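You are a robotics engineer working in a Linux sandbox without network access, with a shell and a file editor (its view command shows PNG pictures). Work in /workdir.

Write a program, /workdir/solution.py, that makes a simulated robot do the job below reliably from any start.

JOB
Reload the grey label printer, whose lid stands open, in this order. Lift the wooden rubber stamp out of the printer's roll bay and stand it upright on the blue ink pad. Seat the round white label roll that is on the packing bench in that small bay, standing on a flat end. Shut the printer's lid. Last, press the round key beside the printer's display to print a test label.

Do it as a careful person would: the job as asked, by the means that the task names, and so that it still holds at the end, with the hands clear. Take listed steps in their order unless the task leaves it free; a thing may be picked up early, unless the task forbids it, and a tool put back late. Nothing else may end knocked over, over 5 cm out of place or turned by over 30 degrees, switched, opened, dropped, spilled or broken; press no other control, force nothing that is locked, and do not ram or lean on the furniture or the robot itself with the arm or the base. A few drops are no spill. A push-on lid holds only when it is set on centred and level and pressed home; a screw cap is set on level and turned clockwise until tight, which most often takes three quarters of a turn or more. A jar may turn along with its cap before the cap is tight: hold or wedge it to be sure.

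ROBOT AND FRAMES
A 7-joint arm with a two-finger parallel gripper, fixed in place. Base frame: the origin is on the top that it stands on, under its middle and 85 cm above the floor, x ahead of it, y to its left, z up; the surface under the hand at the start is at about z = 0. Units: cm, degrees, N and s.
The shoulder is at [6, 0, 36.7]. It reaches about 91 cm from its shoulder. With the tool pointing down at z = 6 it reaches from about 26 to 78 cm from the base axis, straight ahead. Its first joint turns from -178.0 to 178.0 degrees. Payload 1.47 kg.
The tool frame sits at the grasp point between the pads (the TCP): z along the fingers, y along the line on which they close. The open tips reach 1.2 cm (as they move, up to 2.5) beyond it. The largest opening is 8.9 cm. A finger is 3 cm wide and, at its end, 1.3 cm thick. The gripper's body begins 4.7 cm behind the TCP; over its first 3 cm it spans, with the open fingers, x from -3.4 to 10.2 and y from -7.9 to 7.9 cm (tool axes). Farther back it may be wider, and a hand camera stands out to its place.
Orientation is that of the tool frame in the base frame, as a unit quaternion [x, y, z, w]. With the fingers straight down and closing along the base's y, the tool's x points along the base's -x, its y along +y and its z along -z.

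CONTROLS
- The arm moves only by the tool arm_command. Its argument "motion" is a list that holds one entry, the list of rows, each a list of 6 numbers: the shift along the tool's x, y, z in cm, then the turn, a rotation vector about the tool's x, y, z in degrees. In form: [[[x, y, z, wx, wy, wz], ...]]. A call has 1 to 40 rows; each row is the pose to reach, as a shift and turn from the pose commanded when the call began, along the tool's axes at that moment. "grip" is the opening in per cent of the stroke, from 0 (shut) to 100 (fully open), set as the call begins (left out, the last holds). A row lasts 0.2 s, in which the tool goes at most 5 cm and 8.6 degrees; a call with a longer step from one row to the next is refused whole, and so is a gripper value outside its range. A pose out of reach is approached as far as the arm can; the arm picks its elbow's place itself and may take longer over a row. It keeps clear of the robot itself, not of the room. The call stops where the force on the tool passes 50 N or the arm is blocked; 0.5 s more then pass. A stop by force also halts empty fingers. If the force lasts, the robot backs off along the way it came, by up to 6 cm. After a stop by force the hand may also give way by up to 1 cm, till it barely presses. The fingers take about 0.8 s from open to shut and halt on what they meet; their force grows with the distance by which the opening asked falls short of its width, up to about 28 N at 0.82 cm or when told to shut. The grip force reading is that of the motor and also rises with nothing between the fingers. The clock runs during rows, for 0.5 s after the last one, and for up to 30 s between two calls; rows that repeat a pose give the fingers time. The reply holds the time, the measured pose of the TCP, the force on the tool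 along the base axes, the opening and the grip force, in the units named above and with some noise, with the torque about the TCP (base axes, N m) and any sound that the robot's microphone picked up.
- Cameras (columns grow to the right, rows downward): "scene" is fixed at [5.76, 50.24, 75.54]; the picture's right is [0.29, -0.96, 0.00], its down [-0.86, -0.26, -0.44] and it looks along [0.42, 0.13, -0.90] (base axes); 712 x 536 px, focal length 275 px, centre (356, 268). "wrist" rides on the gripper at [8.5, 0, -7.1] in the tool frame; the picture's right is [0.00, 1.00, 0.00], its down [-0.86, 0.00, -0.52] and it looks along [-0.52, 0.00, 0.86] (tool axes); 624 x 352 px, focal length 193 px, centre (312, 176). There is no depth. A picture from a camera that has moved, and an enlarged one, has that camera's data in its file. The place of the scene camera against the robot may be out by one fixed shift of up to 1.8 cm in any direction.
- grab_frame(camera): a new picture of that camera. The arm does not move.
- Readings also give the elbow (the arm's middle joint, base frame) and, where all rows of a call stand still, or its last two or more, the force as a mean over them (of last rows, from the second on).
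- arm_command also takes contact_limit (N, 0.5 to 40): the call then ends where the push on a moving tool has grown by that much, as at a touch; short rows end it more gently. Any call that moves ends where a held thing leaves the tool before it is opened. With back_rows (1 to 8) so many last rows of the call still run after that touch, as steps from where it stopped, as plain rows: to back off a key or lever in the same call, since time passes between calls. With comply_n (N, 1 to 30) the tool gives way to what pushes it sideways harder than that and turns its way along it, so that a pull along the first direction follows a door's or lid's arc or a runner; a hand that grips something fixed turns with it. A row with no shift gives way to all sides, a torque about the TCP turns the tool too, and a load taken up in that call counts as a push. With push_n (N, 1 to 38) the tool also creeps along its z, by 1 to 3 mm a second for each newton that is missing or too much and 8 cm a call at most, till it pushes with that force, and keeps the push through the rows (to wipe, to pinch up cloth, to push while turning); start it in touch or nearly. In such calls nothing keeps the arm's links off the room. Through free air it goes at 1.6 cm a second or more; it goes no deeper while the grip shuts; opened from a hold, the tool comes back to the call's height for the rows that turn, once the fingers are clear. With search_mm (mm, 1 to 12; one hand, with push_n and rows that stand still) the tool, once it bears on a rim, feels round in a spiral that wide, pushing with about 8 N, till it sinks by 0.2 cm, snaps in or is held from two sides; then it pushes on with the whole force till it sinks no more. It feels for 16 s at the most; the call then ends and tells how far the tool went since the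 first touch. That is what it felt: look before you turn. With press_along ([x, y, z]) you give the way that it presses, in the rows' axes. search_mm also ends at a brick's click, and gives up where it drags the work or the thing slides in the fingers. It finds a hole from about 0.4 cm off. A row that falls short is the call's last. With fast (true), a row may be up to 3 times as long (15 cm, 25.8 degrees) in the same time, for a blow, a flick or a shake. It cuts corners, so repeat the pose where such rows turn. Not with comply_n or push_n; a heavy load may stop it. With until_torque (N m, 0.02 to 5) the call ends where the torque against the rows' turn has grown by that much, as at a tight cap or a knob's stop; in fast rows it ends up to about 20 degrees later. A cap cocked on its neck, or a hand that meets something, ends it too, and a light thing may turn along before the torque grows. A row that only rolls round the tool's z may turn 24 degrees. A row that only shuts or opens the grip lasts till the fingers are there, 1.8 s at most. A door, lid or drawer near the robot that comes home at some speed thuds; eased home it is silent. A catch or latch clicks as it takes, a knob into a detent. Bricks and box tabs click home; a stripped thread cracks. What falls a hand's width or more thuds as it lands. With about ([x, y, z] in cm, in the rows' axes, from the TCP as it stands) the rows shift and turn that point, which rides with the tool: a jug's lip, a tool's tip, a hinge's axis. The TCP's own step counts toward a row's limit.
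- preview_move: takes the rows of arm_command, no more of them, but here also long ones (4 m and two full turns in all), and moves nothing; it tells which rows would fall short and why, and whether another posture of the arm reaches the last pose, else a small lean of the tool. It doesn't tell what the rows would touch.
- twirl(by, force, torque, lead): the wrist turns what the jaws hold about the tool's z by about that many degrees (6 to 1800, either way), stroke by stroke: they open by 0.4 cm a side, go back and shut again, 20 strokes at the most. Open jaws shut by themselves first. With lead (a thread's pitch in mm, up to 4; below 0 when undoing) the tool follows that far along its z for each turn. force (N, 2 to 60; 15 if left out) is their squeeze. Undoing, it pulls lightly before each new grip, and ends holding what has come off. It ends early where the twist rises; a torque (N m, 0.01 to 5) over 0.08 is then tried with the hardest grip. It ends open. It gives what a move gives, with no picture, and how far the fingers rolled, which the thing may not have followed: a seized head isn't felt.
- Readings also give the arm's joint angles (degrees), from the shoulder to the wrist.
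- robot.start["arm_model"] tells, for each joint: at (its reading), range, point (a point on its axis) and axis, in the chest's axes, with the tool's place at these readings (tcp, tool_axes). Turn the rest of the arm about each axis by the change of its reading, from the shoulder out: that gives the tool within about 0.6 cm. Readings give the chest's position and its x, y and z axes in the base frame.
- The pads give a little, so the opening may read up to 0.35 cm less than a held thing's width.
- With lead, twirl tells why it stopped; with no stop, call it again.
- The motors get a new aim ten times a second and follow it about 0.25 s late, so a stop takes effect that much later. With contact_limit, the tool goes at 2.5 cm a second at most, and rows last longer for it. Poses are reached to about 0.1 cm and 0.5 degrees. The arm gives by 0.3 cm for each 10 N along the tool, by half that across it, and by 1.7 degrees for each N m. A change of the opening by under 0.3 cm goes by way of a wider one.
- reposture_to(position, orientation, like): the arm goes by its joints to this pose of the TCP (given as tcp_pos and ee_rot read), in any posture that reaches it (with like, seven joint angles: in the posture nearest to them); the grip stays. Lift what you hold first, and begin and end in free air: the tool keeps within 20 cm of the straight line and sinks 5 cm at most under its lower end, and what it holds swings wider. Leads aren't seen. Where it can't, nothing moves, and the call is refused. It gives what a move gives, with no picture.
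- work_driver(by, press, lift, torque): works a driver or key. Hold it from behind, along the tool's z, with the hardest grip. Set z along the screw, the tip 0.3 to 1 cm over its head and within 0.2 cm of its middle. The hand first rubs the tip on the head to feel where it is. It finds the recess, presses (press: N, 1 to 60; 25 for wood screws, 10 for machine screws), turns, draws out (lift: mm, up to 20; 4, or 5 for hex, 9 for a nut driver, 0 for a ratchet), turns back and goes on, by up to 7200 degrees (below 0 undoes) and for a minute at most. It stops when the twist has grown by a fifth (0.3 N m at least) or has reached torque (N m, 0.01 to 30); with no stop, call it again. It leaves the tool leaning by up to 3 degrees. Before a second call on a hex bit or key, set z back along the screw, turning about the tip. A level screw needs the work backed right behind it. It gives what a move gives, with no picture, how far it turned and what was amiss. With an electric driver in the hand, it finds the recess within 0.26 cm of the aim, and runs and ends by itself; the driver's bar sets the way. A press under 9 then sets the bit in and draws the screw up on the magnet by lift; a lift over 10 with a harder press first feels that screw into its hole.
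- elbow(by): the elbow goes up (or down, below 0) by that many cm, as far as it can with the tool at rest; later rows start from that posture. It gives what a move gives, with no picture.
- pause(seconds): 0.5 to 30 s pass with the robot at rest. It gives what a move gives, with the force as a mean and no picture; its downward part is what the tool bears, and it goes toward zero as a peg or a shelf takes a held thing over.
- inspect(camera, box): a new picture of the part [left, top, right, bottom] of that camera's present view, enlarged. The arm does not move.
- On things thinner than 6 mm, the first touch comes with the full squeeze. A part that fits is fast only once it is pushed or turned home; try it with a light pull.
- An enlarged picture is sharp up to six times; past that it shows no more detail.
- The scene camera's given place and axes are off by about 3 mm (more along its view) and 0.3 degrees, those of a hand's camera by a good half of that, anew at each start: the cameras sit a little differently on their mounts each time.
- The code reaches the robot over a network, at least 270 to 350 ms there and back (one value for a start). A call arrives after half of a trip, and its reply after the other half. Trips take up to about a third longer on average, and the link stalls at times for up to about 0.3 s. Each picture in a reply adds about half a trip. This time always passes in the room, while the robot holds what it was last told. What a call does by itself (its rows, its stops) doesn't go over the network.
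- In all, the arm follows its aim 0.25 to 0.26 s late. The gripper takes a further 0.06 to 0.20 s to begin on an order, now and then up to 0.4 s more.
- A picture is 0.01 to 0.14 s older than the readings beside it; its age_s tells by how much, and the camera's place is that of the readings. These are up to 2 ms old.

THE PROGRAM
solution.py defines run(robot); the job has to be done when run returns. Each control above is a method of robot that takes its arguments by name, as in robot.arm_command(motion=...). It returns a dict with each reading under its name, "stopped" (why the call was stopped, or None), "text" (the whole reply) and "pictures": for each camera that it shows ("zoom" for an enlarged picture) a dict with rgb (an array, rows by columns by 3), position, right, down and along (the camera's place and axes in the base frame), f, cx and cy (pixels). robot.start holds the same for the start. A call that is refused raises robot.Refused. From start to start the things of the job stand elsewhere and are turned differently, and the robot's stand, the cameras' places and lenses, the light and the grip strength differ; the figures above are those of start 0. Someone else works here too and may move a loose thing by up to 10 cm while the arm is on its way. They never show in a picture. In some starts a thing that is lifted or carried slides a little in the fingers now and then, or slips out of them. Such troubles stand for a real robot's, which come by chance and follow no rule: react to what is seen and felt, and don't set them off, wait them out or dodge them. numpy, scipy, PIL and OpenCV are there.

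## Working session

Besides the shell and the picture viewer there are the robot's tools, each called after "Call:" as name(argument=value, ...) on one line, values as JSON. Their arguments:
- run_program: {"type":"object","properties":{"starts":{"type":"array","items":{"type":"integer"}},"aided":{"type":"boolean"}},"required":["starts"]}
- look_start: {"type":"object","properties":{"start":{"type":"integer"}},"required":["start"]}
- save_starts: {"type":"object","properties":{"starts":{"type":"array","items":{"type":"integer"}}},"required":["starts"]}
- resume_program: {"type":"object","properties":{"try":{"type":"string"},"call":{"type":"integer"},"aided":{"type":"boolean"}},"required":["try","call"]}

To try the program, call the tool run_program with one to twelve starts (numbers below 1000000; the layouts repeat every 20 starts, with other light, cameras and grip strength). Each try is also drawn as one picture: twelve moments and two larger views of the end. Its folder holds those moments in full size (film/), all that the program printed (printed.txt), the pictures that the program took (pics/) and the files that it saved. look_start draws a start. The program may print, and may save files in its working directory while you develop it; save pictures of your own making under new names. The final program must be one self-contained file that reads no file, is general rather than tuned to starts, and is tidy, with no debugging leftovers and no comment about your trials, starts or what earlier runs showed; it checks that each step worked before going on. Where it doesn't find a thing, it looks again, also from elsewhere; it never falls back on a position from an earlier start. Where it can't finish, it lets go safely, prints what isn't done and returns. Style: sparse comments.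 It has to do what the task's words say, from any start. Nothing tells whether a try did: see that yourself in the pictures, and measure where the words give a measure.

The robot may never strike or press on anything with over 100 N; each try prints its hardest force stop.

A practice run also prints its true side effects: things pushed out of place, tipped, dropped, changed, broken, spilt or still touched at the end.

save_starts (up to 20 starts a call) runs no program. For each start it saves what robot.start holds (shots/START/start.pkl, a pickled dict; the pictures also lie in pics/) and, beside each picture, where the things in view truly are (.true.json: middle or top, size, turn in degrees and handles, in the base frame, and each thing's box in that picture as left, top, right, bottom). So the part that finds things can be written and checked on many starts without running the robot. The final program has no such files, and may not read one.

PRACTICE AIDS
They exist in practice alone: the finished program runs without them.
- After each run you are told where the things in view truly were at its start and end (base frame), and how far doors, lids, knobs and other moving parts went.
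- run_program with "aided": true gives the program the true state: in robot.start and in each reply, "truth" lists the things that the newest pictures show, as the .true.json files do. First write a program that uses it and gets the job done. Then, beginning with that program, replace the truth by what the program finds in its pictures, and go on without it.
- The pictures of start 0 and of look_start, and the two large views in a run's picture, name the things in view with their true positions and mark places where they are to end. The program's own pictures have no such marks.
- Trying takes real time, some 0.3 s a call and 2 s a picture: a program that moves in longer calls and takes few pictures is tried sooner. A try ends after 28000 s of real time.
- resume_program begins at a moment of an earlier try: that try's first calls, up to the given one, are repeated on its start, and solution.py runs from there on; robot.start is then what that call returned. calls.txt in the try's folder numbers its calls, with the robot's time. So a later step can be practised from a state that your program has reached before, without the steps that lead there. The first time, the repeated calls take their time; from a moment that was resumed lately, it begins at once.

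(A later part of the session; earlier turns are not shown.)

```bash
cd /workdir; ls; ls dev runs; cat dev/p_head.py
```

```text
dev
pics
runs
shots
solution.py
start0
dev:
mini.py
mont.py
p_arm.py
p_head.py
t_base.py
util.py

runs:
002_start9
003_start7
004_start9
005_start9
006_start9
007_start0
007_start1
007_start10
007_start11
007_start12
007_start2
007_start3
007_start4
007_start5
007_start6
007_start7
007_start8
"""Reload the label printer: stamp onto the ink pad, roll into the bay, lid shut, key pressed.

Lengths are in cm and angles in degrees. A pose is a 4 x 4 matrix in the base frame.
"""
import itertools

import cv2
import numpy as np
from scipy import ndimage, optimize
from scipy.spatial.transform import Rotation

UP = np.array([0.0, 0.0, 1.0])
CAMERA = np.array([8.5, 0.0, -7.1])
CAMERA_TILT = 31.0
STROKE = 8.9

# Printer frame: origin on the bench under the bay's middle, y towards the hinge.
DECK = 10.0
BAY_FLOOR = 1.2
HINGE = np.array([0.0, 6.6, 10.4])
LID_OPEN = 110.0
LID_BACK = 0.95
KEY = np.array([4.5, -11.3, 10.2])

# The stamp's and the roll's frames stand on the middle of the foot.
KNOB = 6.15
ROLL_RADIUS, ROLL_HEIGHT, CORE_RADIUS = 4.1, 6.4, 1.25
PAD_HEIGHT = 1.4


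class Trouble(Exception):
    """A step went wrong and has to be looked at afresh."""


class GiveUp(Exception):
    """The job can't be finished."""


def wrap(angle, period=360.0):
    return (angle + period / 2) % period - period / 2


def unit(v):
    return v / np.linalg.norm(v, axis=-1, keepdims=True)


def spin(axis, angle):
    T = np.eye(4)
    T[:3, :3] = Rotation.from_euler(axis, angle, degrees=True).as_matrix()
    return T


def shift(x, y=None, z=None):
    T = np.eye(4)
    T[:3, 3] = x if y is None else (x, y, z)
    return T


def flat(position, yaw):
    return shift(position) @ spin('z', yaw)


def tool(position, heading, tilt=0.0, lean=0.0):
    """Fingers down, camera towards heading; tilt raises the camera's side."""
    return flat(position, heading) @ spin('x', 180) @ spin('y', tilt) @ spin('x', lean)


def tool_angles(T):
    heading, pitch, roll = Rotation.from_matrix(T[:3, :3]).as_euler('ZYX', degrees=True)
    return heading, -pitch, wrap(roll - 180)


def yaw_of(T):
    return np.degrees(np.arctan2(T[..., 1, 0], T[..., 0, 0]))


def slant_of(T):
    """Angle between a pose's z and the vertical, either way up."""
    return np.degrees(np.arccos(np.clip(np.abs(T[..., 2, 2]), 0, 1)))


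def apply(T, points):
    return np.asarray(points, float) @ np.swapaxes(T[..., :3, :3], -1, -2) + (
        T[:3, 3] if T.ndim == 2 else T[..., None, :3, 3])


def inv(T):
    return np.linalg.inv(T)


def raised(T, dz):
    return shift(0, 0, dz) @ T


def grid(*axes):
    return np.array(list(itertools.product(*axes)), float)


def ring(radius, z, count=24):
    a = np.linspace(0, 2 * np.pi, count, endpoint=False)
    return np.stack([radius * np.cos(a), radius * np.sin(a), np.full(count, z)], 1)


def finger_tip(width):
    """How far the pads reach beyond the TCP at this opening."""
    return np.sqrt(5.47 ** 2 - (width / 2 - 0.89) ** 2) - 2.96


def finger_parts(width):
    """Convex parts of the two fingers in the tool frame."""
    h, tip = width / 2, finger_tip(width)
    parts = [grid((-1.6, 0, 1.6), (h, h + 0.7), (tip - 4.0, tip - 2.0, tip)),
             grid((-0.9, 0.9), (h + 0.6, h + 1.35), (tip - 4.7, tip - 2.8, tip - 0.85)),
             np.vstack([grid((-1.4, 1.4), (h + 0.5, h + 1.7), (tip - 4.2,)),
                        grid((-0.8, 0.8), (h + 2.3, h + 3.2), (tip - 6.2,)),
                        grid((-1.4, 1.4), (1.4,), (-7.0,))]),
             np.vstack([grid((-0.7, 0.7), (6.5, 7.5), (-4.5,)), grid((-0.7, 0.7), (6.5, 8.5), (-7.0,))])]
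    return parts + [p * (1, -1, 1) for p in parts]


HOUSING = np.vstack([grid((-3.4, 0, 3.4), (-5, -2.5, 0, 2.5, 5), (-4.75, -7.5, -11, -15)),
                     grid((-5.6,), (-1.7, 1.7), (-8.2, -12)),
                     grid((9.4,), (-1.7, 0, 1.7), (-6.7,)), grid((7.2,), (-1.7, 1.7), (-7.8,)),
                     grid((10.7,), (-1.7, 0, 1.7), (-8.7,)), ring(5.0, -19.0, 8), ring(9.0, -23.0, 8)])


def hand_points(width):
    return np.vstack(finger_parts(width) + [HOUSING])


def lid_frame(angle):
    """Frame of the lid: x along the hinge, -y towards the tab, z out of its back."""
    return shift(HINGE) @ spin('x', -angle)


def box(frame, low, high):
    low, high = np.array(low, float), np.array(high, float)
    return inv(frame @ shift((low + high) / 2)), (high - low) / 2


def printer_boxes(printer, lid_angle):
    lid = printer @ lid_frame(lid_angle)
    return [box(printer, (-7.5, -14.1, 0), (7.5, -5.8, DECK + 0.05)),
            box(printer, (-7.5, -5.8, 0), (-6.6, 6.7, DECK)),
            box(printer, (6.6, -5.8, 0), (7.5, 6.7, DECK)),
            box(printer, (-7.5, 5.85, 0), (7.5, 6.7, DECK)),
            box(printer, (-7.5, -6, -3), (7.5, 6.7, BAY_FLOOR)),
            box(printer, (-3.7, -19.4, 0), (3.7, -14, 5.0)),
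            box(lid, (-7.5, -12.4, -0.25), (7.5, 0, LID_BACK)),
            box(lid, (-2.3, -14.0, 0.4), (2.3, -12.2, 1.2))]


def clearance(points, boxes, floor):
    """Least distance from each cloud of points to the boxes and the floor; below 0 inside."""
    least = points[..., 2] - floor
    for to_box, half in boxes:
        d = np.abs(apply(to_box, points)) - half
        least = np.minimum(least, np.linalg.norm(np.maximum(d, 0), axis=-1) + np.minimum(d.max(-1), 0))
    return least.min(-1)


def between(start, poses, step, turn):
    """The poses on straight lines through the given ones, at most step and turn apart."""
    out = []
    for goal in poses:
        move = goal[:3, 3] - start[:3, 3]
        twist = Rotation.from_matrix(start[:3, :3].T @ goal[:3, :3]).as_rotvec()
        count = int(max(1, np.ceil(np.linalg.norm(move) / step),
                        np.ceil(np.degrees(np.linalg.norm(twist)) / turn)))
        for part in np.arange(1, count + 1) / count:
            T = shift(start[:3, 3] + part * move)
            T[:3, :3] = start[:3, :3] @ Rotation.from_rotvec(part * twist).as_matrix()
            out.append(T)
        start = goal
    return out
```

```bash
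cd /workdir; cat dev/p_arm.py; cat dev/t_base.py; cat dev/util.py dev/mont.py
```

```text
class Arm:
    def __init__(self, robot):
        self.robot = robot
        self.reading = robot.start
        self.sounds = []
        model = robot.start['arm_model']
        joints = np.array(model['point'], float)
        hand_axis = np.array(model['tool_axes'], float)[2]
        hand = np.array(model['tcp'], float) - joints[5]
        self.shoulder = joints[1] + robot.start['chest position']
        self.span = np.linalg.norm(joints[3] - joints[1]) + np.linalg.norm(joints[5] - joints[3])
        self.hand_length = abs(hand @ hand_axis)
        self.hand_offset = np.linalg.norm(np.cross(hand, hand_axis))

    @property
    def pose(self):
        T = shift(self.reading['tcp_pos'])
        T[:3, :3] = Rotation.from_quat(self.reading['ee_rot']).as_matrix()
        return T

    @property
    def width(self):
        return self.reading['gripper_width']

    def bearing(self, point):
        d = np.asarray(point)[..., :2] - self.shoulder[:2]
        return np.degrees(np.arctan2(d[..., 1], d[..., 0]))

    def radius(self, point):
        return np.linalg.norm(np.asarray(point)[..., :2] - self.shoulder[:2], axis=-1)

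    def around(self, radius, bearing, z):
        a = np.radians(bearing)
        return np.array([self.shoulder[0] + radius * np.cos(a), self.shoulder[1] + radius * np.sin(a), z])

    def spare_reach(self, T):
        """How much farther the wrist could stretch at these poses; below 0 also when too folded."""
        axis = T[..., :3, 2]
        d = T[..., :3, 3] - self.hand_length * axis - self.shoulder
        along = (d * axis).sum(-1)
        across = np.linalg.norm(d - along[..., None] * axis, axis=-1)
        stretch = np.hypot(along, across - self.hand_offset)
        return np.minimum(self.span - stretch, self.radius(d + self.shoulder) - 24.0)

    def wrist_roll(self, T):
        return wrap(self.bearing(T[..., :3, 3] - 0.5 * self.hand_length * T[..., :3, 2]) - yaw_of(T))

    def rows(self, poses):
        steps = inv(self.pose) @ np.array(poses)
        turns = Rotation.from_matrix(steps[:, :3, :3]).as_rotvec(degrees=True)
        return [np.hstack([steps[:, :3, 3], turns]).round(4).tolist()]

    def command(self, motion, **options):
        self.reading = self.robot.arm_command(motion=motion, **options)
        if self.reading.get('heard'):
            self.sounds.append(str(self.reading['heard']))
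        return self.reading

    def can_follow(self, poses):
        picks = np.unique(np.linspace(0, len(poses) - 1, min(len(poses), 40)).round().astype(int))
        try:
            reply = self.robot.preview_move(motion=self.rows([poses[i] for i in picks]))
        except self.robot.Refused:
            return False
        return not str(reply.get('would fall short', '')).startswith('row')

    def follow(self, poses, step=4.0, turn=7.5, **options):
        """Runs through the poses; tells whether a touch ended the move."""
        todo = between(self.pose, poses, step, turn)
        while todo:
            part, todo = todo[:22], todo[22:]
            part = between(self.pose, part, 4.8, 8.3)[:40]
            reply = self.command(self.rows(part), **options)
            if reply['stopped']:
                if 'contact_limit' in options and 'as much as was asked' in reply['stopped']:
                    return True
                raise Trouble('the move was stopped: ' + reply['stopped'])
            if np.linalg.norm(self.pose[:3, 3] - part[-1][:3, 3]) > 1.5:
                raise Trouble('the arm fell short of a pose')
        return False

    def settle(self, T, within=0.12):
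        for _ in range(3):
            error = inv(self.pose) @ T
            if np.linalg.norm(error[:3, 3]) < within and np.abs(error[:3, :3] - np.eye(3)).max() < 0.01:
                break
            self.follow([T, T], step=1.5)

    def feel(self, poses, force, step=0.6):
        return self.follow(poses, step=step, turn=3.0, contact_limit=force)

    def grip(self, width):
        self.command([[[0.0] * 6]], grip=float(np.clip(100 * width / STROKE, 0, 100)))

    def sweep(self, start, goal, roll=None):
        """Poses along an arc round the base that never winds the wrist through its end stop."""
        ends = []
        for T in (start, goal):
            heading, tilt, lean = tool_angles(T)
            bearing = self.bearing(T[:3, 3])
            ends.append([self.radius(T[:3, 3]), bearing, T[2, 3], wrap(bearing - heading), tilt, lean])
        a, b = np.array(ends)
        if roll is not None:
            a[3] = roll + wrap(a[3] - roll)
        d = b - a
        length = np.linalg.norm([d[0], np.radians(d[1]) * max(a[0], b[0]), d[2]])
        count = int(max(length / 3.0, abs(d[1] - d[3]) / 7.0, np.abs(d[4:]).max() / 5.0)) + 1
        steps = (a + d * part for part in np.arange(1, count + 1) / count)
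        return [tool(self.around(r, bearing, z), bearing - twist, tilt, lean)
                for r, bearing, z, twist, tilt, lean in steps]

    def within_reach(self, T, spare=1.0):
        """The pose, drawn towards the base where the arm would be stretched."""
        for _ in range(40):
            if self.spare_reach(T) >= spare or self.radius(T[:3, 3]) < 45:
                break
            T = shift(self.around(-0.5, self.bearing(T[:3, 3]), 0) - self.around(0, 0, 0)) @ T
        return T

    def route(self, start, goal, height, roll=None):
        """Up to the height, across and down to the goal."""
        first = self.within_reach(raised(start, max(0.0, height - start[2, 3])))
        last = self.within_reach(raised(goal, max(0.0, height - goal[2, 3])))
        across = [self.within_reach(T) for T in self.sweep(first, last, roll)]
        return between(start, [first], 3.0, 7.0) + across + between(last, [goal], 3.0, 7.0)

    def route_to(self, goal, height):
        return self.route(self.pose, goal, height, self.reading['joint angles'][6])


def rd(r,tag=''):
    print(tag,r['clock'],r['tcp_pos'],'F',r['contact_force'],'w',r['gripper_width'],r['finger_force'],'J',[int(j) for j in r['joint angles']],[(k,str(r[k])[:150]) for k in r if k not in ('text','clock','tcp_pos','ee_rot','contact_force','ft_torque','gripper_width','finger_force','joint angles','elbow','chest position','chest axes','pictures','truth','mean force') and 'allow' not in k and r[k] and 'as much as' not in str(r[k])])
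class T0:
    def __init__(s,robot):
        s.r=robot; s.a=Arm(robot); s.t={}; s.note(robot.start)
    def note(s,r):
        for t in r['truth']:
            k=t['name']+('*' if t['name']=='ink pad' and 'top' not in t else '')
            if k in s.t and k in ('ink pad','label roll','print key','rubber stamp'):
                c=lambda t:np.array(t.get('centre',t.get('top')))
                if np.linalg.norm(c(t)-c(s.t[k]))>0.3 and k!=getattr(s,'held',None): print('MOVED',s.a.reading['clock'],k,c(s.t[k]),'->',c(t),s.t[k].get('yaw'),t.get('yaw'),t.get('tilt'))
            s.t[k]=t
    def look(s):
        s.note(s.r.grab_frame(camera='wrist'))
    def inhand(s,tag):
        s.look(); t=s.t[s.held]; Ti=inv(s.a.pose)
        print('  inhand',tag,s.a.reading['clock'],apply(Ti,t['centre']).round(1),'tilt',t['tilt'],'yaw',round(wrap(t['yaw']-yaw_of(s.a.pose),180)),'w',s.a.width,s.a.reading['finger_force'])
def run(robot):
    j=T0(robot); a=j.a
    st=j.t['rubber stamp']; P=flat(np.array(st['centre'])-[0,0,5.1],st['yaw']); bench=P[2,3]; yaw=st['yaw']
    def carry(G,G1,h):
        path=[raised(G,d) for d in (1,3,6,9)]; path+=a.route(path[-1],raised(G1,2),h)
        a.follow(path[:4],step=2); j.inhand('lifted'); n=len(path)//2+2
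        a.follow(path[4:n],step=3); j.inhand('half'); a.follow(path[n:],step=3); j.inhand('there')
    try:
        G=tool(apply(P,(0,0,1.2+KNOB)),yaw-90); a.grip(5.5)
        a.follow(a.route_to(raised(G,10),bench+32)); j.look()
        st=j.t['rubber stamp']; G=tool(np.array(st['handles'][0]),yaw-90)
        a.settle(raised(G,6)); a.feel([G],6); a.grip(0); j.held='rubber stamp'
        pad=np.array(j.t['ink pad']['top']); q=pad+[0,0,KNOB]; dest=pad
        if a.radius(q)>69: q=apply(P,(3,-26,KNOB))
        G1=tool(q,a.bearing(q)-40)
        carry(G,G1,bench+20)
        a.feel([raised(G1,-1.5)],2,0.3); j.inhand('down'); a.grip(5.5); a.follow([raised(a.pose,12)]); j.look(); j.held=None; print(j.t['rubber stamp'])
    except Trouble as e:
        rd(a.reading,'TROUBLE'); robot.pause(seconds=2); j.look(); j.note(robot.grab_frame(camera='scene')); print(j.t['rubber stamp'], 'in printer frame',apply(inv(P),j.t['rubber stamp']['centre']).round(1)); return
    try:
        a.grip(9)
        def grasp():
            q=np.array(j.t['label roll']['centre'])+[0,0,2.3]
            return tool(q,a.bearing(q),0 if a.radius(q)<69 else 12)
        a.follow(a.route_to(a.within_reach(raised(grasp(),10)),bench+25)); j.look(); G=grasp()
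        back=shift(-3*np.cos(np.radians(yaw_of(G))),-3*np.sin(np.radians(yaw_of(G))),0)@G
        a.follow([raised(back,5)]); a.settle(raised(back,4)); a.feel([back,G],8); j.look(); a.grip(0); j.held='label roll'; rd(a.reading,'roll')
        G1=tool(apply(P,(0,0,6.7+10)),yaw-90,tool_angles(G)[1])
        carry(G,G1,bench+19)
        a.settle(raised(G1,1)); a.feel([raised(G1,-11.5)],3); j.inhand('down'); a.grip(8.75); a.follow([raised(a.pose,14)],step=2); j.look(); print(j.t['label roll'],apply(inv(P),j.t['label roll']['centre']).round(1))
    except Trouble as e:
        rd(a.reading,'TROUBLE'); robot.pause(seconds=2); j.look(); j.note(robot.grab_frame(camera='scene')); print(j.t['label roll'], 'in printer frame',apply(inv(P),j.t['label roll']['centre']).round(1)); return
import json, numpy as np, cv2
from PIL import Image
def load(path):
    c=json.load(open(path.replace('.png','.json')))
    c={k:(np.array(v,float) if isinstance(v,list) else v) for k,v in c.items()}
    c['rgb']=np.array(Image.open(path).convert('RGB')); return c
def proj(c,P):
    d=np.asarray(P,float)-c['position']; z=d@c['along']
    return np.stack([c['cx']+c['f']*(d@c['right'])/z, c['cy']+c['f']*(d@c['down'])/z],-1)
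def rect(c,o,eu,ev,ur,vr,s,grid=1,gamma=1.0):
    u=np.arange(ur[0],ur[1],1/s); v=np.arange(vr[0],vr[1],1/s)
    U,V=np.meshgrid(u,v); P=np.array(o)+U[...,None]*np.array(eu)+V[...,None]*np.array(ev)
    q=(proj(c,P)-0.5).astype(np.float32)
    im=cv2.remap(c['rgb'],q[...,0],q[...,1],cv2.INTER_CUBIC)
    im=(255*(im/255.)**gamma).astype(np.uint8)
    if grid:
        ov=im.copy()
        for k in range(int(np.ceil(ur[0])),int(ur[1])+1,grid):
            x=int(round((k-ur[0])*s)); cv2.line(ov,(x,0),(x,im.shape[0]),(255,0,0) if k%5==0 else (0,200,255),1)
        for k in range(int(np.ceil(vr[0])),int(vr[1])+1,grid):
            y=int(round((k-vr[0])*s)); cv2.line(ov,(0,y),(im.shape[1],y),(255,0,0) if k%5==0 else (0,200,255),1)
        im=cv2.addWeighted(im,0.7,ov,0.3,0)
        for k in range(int(np.ceil(ur[0])),int(ur[1])+1):
            if k%5==0: cv2.putText(im,str(k),(int((k-ur[0])*s)+2,12),0,0.45,(255,255,0),1)
        for k in range(int(np.ceil(vr[0])),int(vr[1])+1):
            if k%5==0: cv2.putText(im,str(k),(2,int((k-vr[0])*s)-2),0,0.45,(255,255,0),1)
    return im
import sys
from PIL import Image, ImageDraw
out=sys.argv[1]; cols=int(sys.argv[2]); sc=float(sys.argv[3]); fs=sys.argv[4:]
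ims=[Image.open(f).convert('RGB') for f in fs]
ims=[i.resize((int(i.width*sc),int(i.height*sc)),Image.LANCZOS) for i in ims]
w=max(i.width for i in ims);h=max(i.height for i in ims)
M=Image.new('RGB',(w*cols,h*((len(ims)+cols-1)//cols)))
for k,i in enumerate(ims):
    ImageDraw.Draw(i).text((3,3),'/'.join(fs[k].split('/')[-3:]),fill=(255,255,0))
    M.paste(i,((k%cols)*w,(k//cols)*h))
M.save(out)
```

View /workdir/start0/pics/000_scene.png

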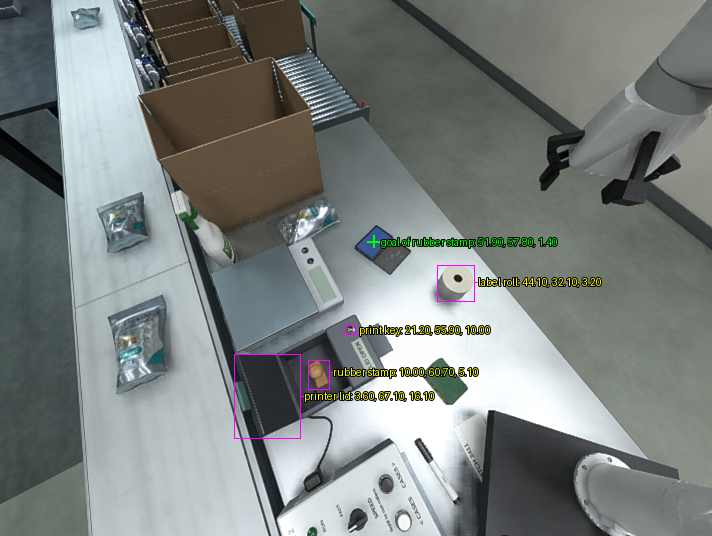

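```bash
cd /workdir; python dev/mont.py /tmp/m1.png 4 0.62 shots/{0,1,2,3,4,5,6,7,8,9,10,11}/pics/000_scene.png; python dev/mont.py /tmp/m2.png 4 0.62 shots/{12,13,14,15,16,17,18,19}/pics/000_scene.png;  python dev/mont.py /tmp/m3.png 4 0.7 shots/{0,1,2,3,4,5,6,7,8,9,10,11,12,13,14,15,16,17,18,19}/pics/000_wrist.png; cat shots/0/pics/000_scene.true.json | head -c 3000; ls runs/007_start0 runs/007_start0/pics
```

```text
{"time_s": 0.0, "things": [{"name": "rubber stamp", "centre": [10.0, 60.7, 5.1], "size": [6.2, 3.2, 7.8], "yaw": 45.0, "tilt": 0, "foot_top_z": [1.2, 9.0], "handles": [[10.0, 60.7, 7.3]], "box": [308, 360, 329, 389]}, {"name": "ink pad", "top": [51.9, 57.8, 1.4], "size": [9.6, 5.8], "yaw": 156.0}, {"name": "label roll", "centre": [44.1, 32.1, 3.2], "size": [8.4, 8.0, 6.4], "yaw": 49.0, "tilt": 0, "foot_top_z": [0.0, 6.4], "box": [437, 265, 474, 301]}, {"name": "printer lid", "centre": [3.6, 67.1, 16.1], "handles": [[1.6, 69.1, 22.5]], "moves": "turns", "axis": [-0.71, -0.71, 0.0], "pivot": [5.4, 65.3, 10.4], "now": 110.0, "shut_open": [0.0, 110.0], "box": [234, 354, 300, 438]}, {"name": "print key", "centre": [21.2, 55.9, 10.0], "handles": [[21.2, 55.9, 10.2]], "moves": "slides", "axis": [0.0, 0.0, -1.0], "now": -0.0, "shut_open": [0.0, 0.2], "box": [345, 325, 355, 334]}]}runs/007_start0:
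calls.txt
film
film.png
pics
printed.txt
solution.py

runs/007_start0/pics:
000_scene.json
000_scene.png
000_wrist.json
000_wrist.png
005_wrist.json
005_wrist.png
012_wrist.json
012_wrist.png
014_wrist.json
014_wrist.png
017_wrist.json
017_wrist.png
020_wrist.json
020_wrist.png
021_scene.json
021_scene.png
```

View /tmp/m1.png

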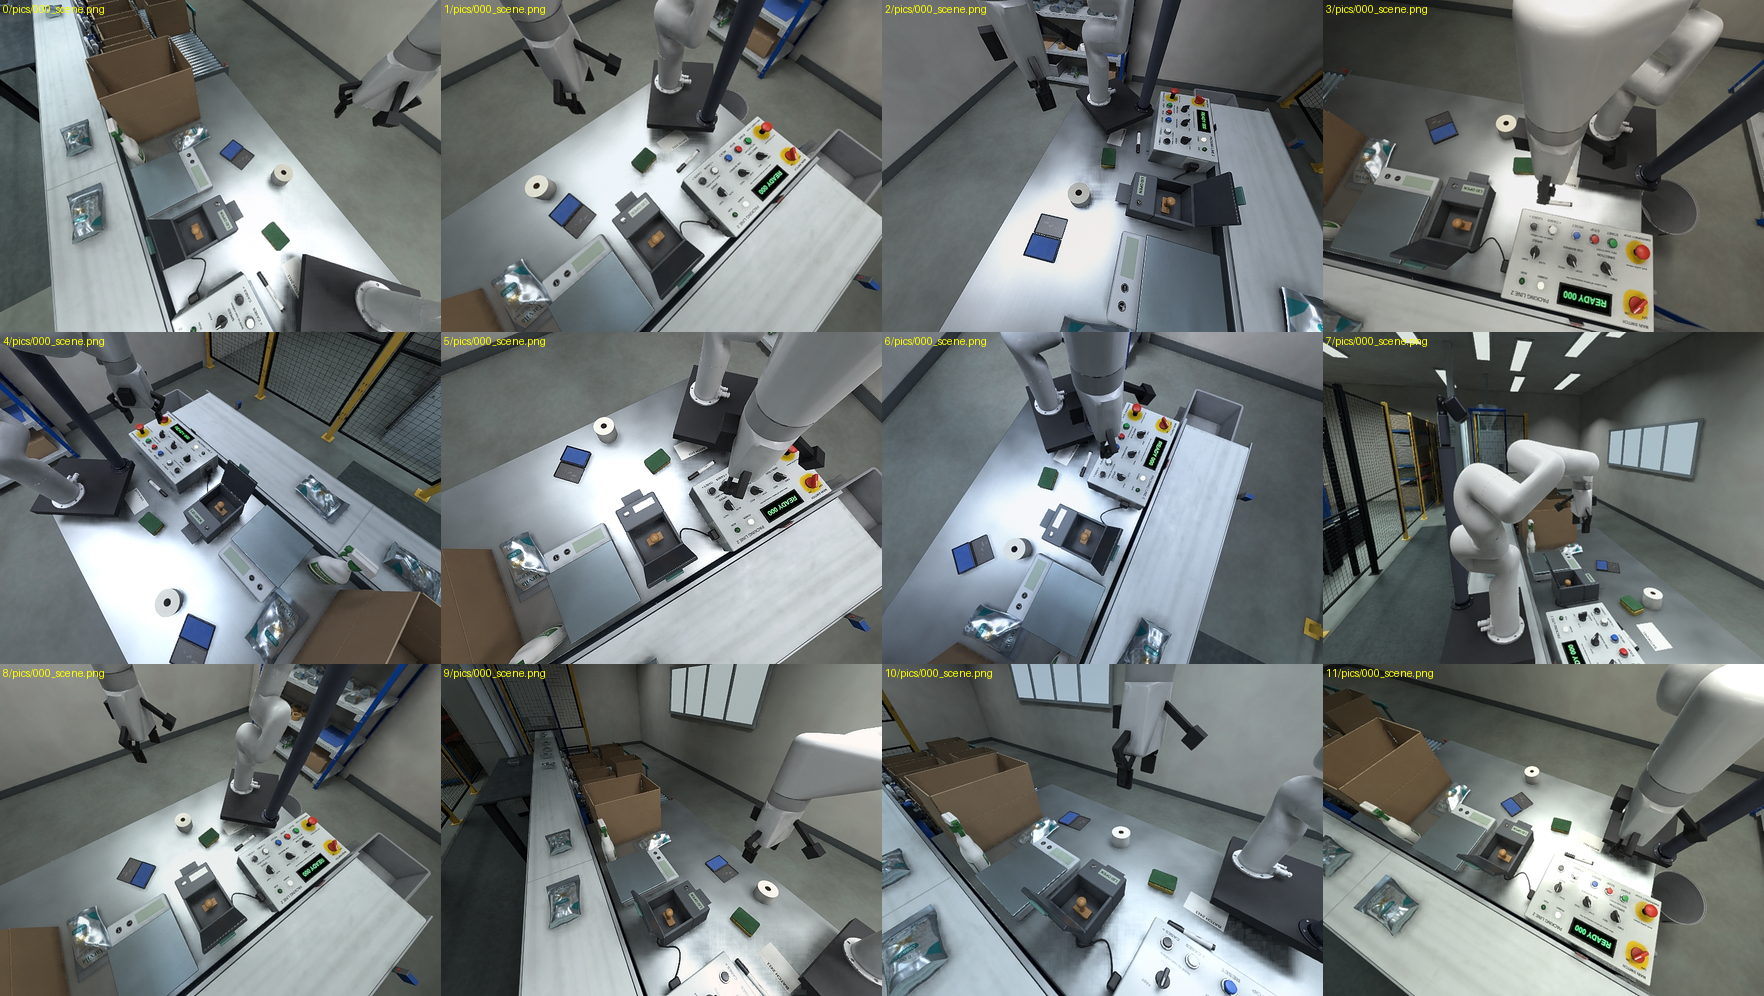

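View /tmp/m2.png

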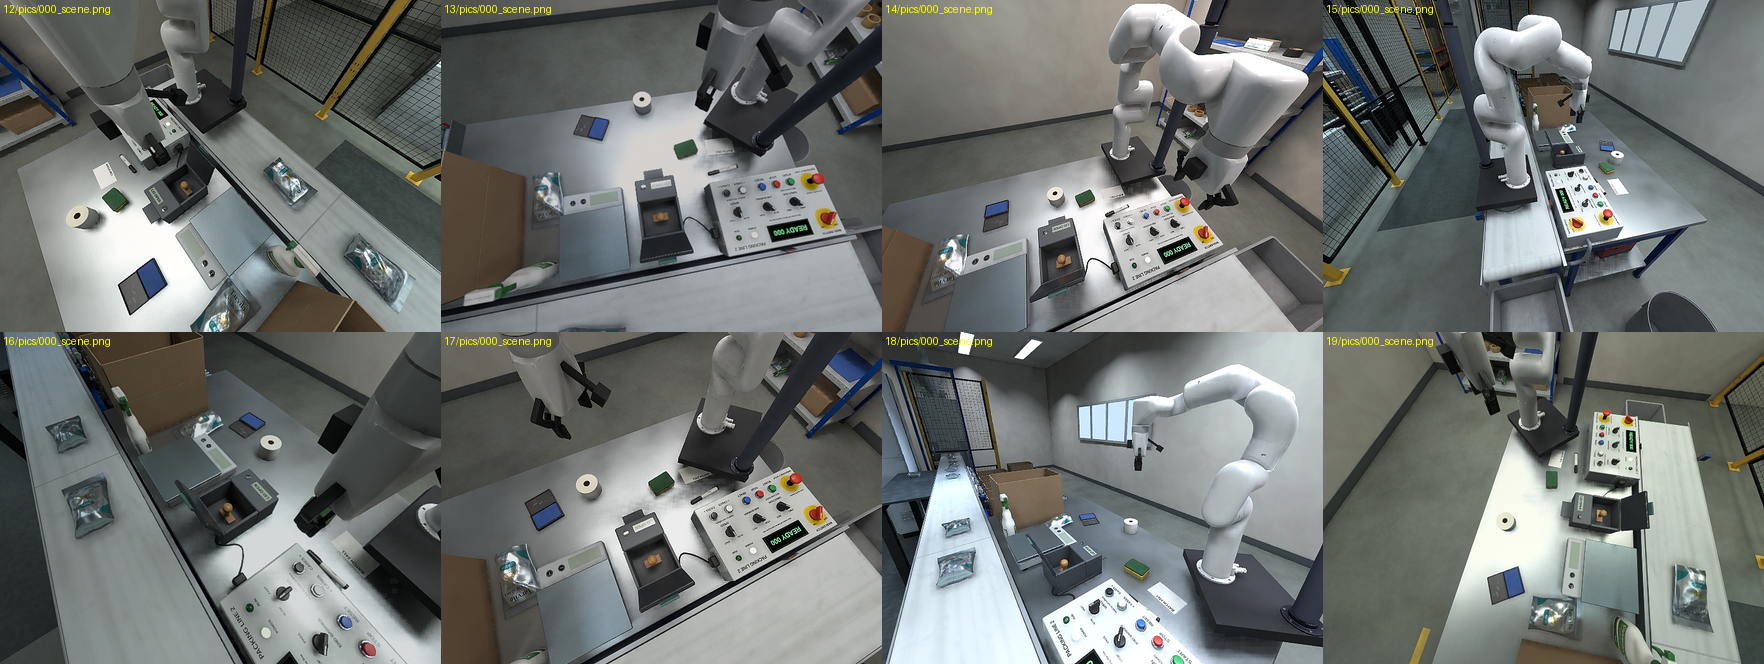

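View /tmp/m3.png

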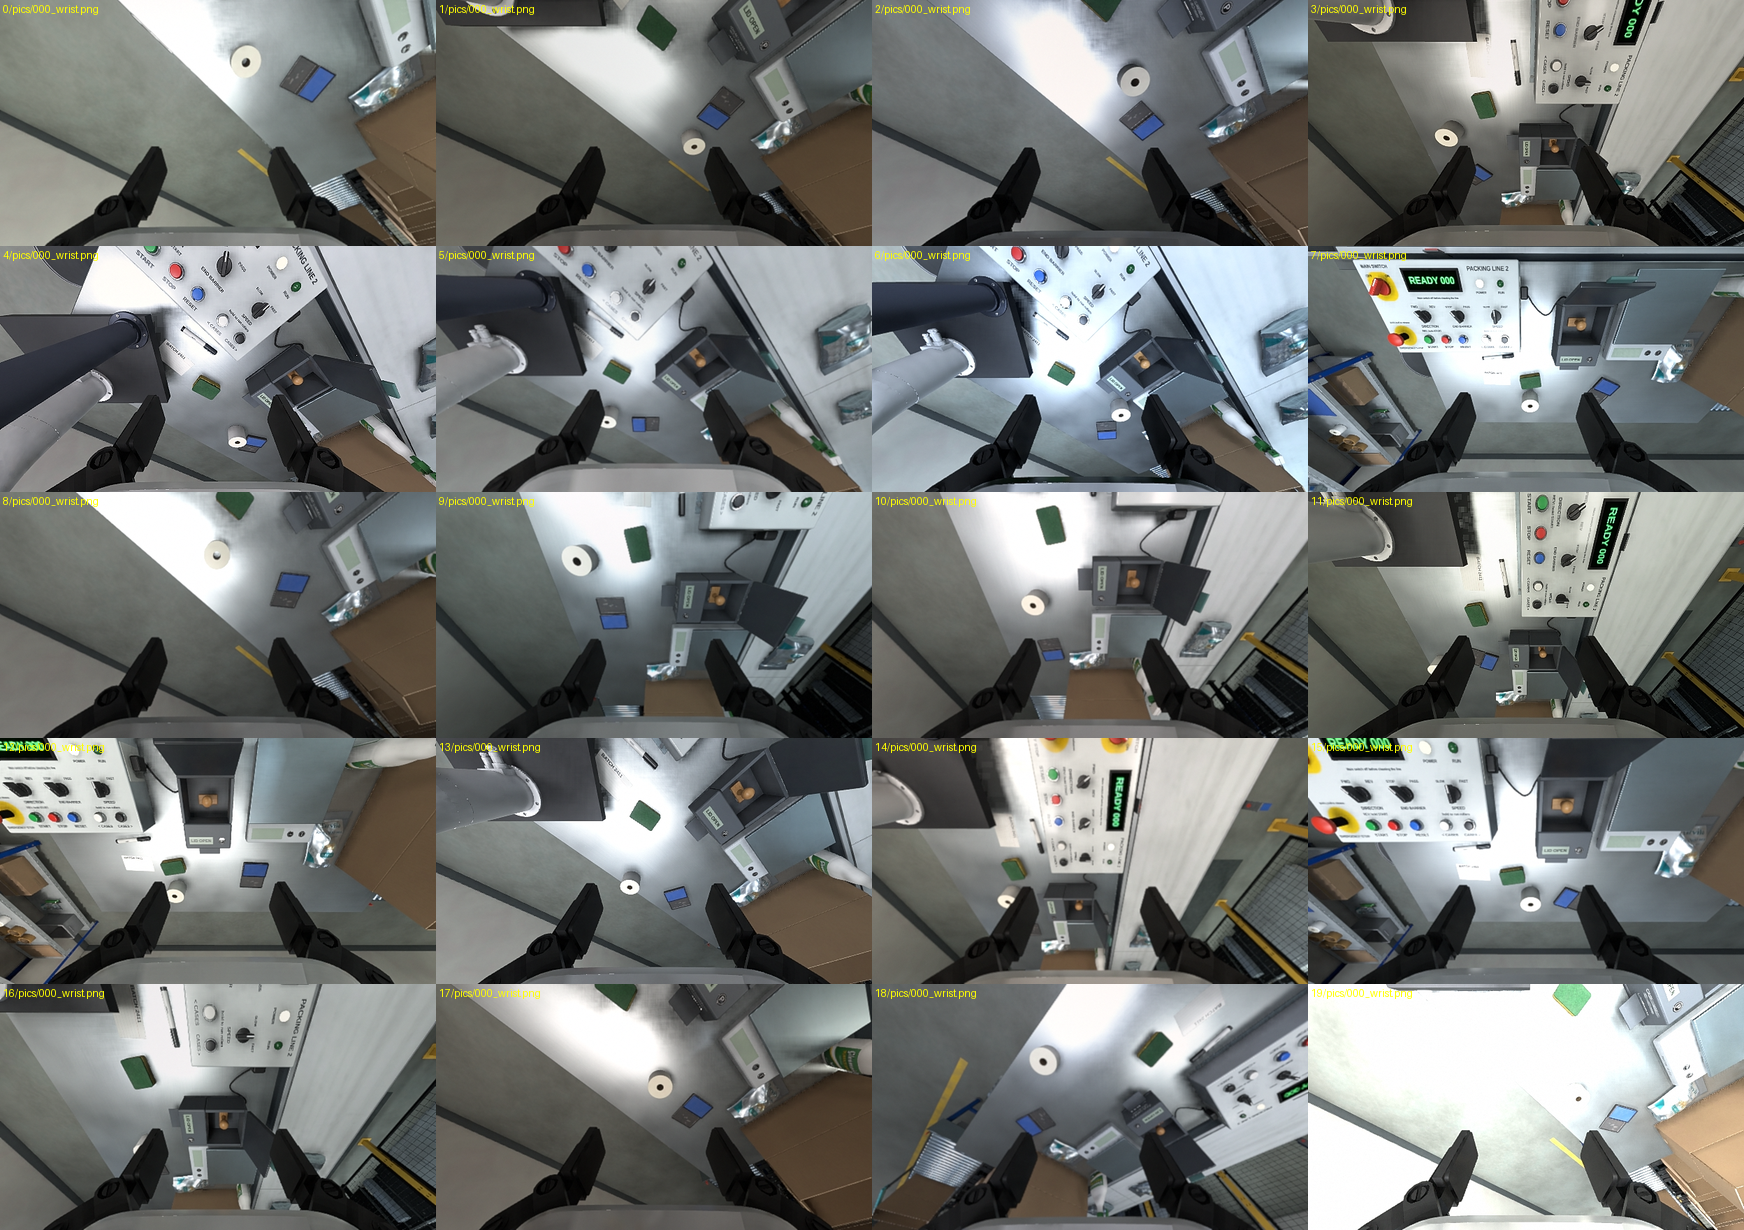

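```bash
cd /workdir; ls runs/007_start1/pics/*wrist.png | tr '\n' ' '; python dev/mont.py /tmp/m1.png 4 0.75 $(for s in 1 3 7 10; do ls runs/007_start$s/pics/*wrist.png | sed -n '2p;3p;6p;7p;8p;9p;13p;14p'; done)
```

```text
runs/007_start1/pics/000_wrist.png runs/007_start1/pics/005_wrist.png runs/007_start1/pics/012_wrist.png runs/007_start1/pics/014_wrist.png runs/007_start1/pics/017_wrist.png runs/007_start1/pics/019_wrist.png runs/007_start1/pics/023_wrist.png runs/007_start1/pics/027_wrist.png runs/007_start1/pics/033_wrist.png runs/007_start1/pics/036_wrist.png runs/007_start1/pics/039_wrist.png runs/007_start1/pics/041_wrist.png runs/007_start1/pics/046_wrist.png runs/007_start1/pics/049_wrist.png 
```

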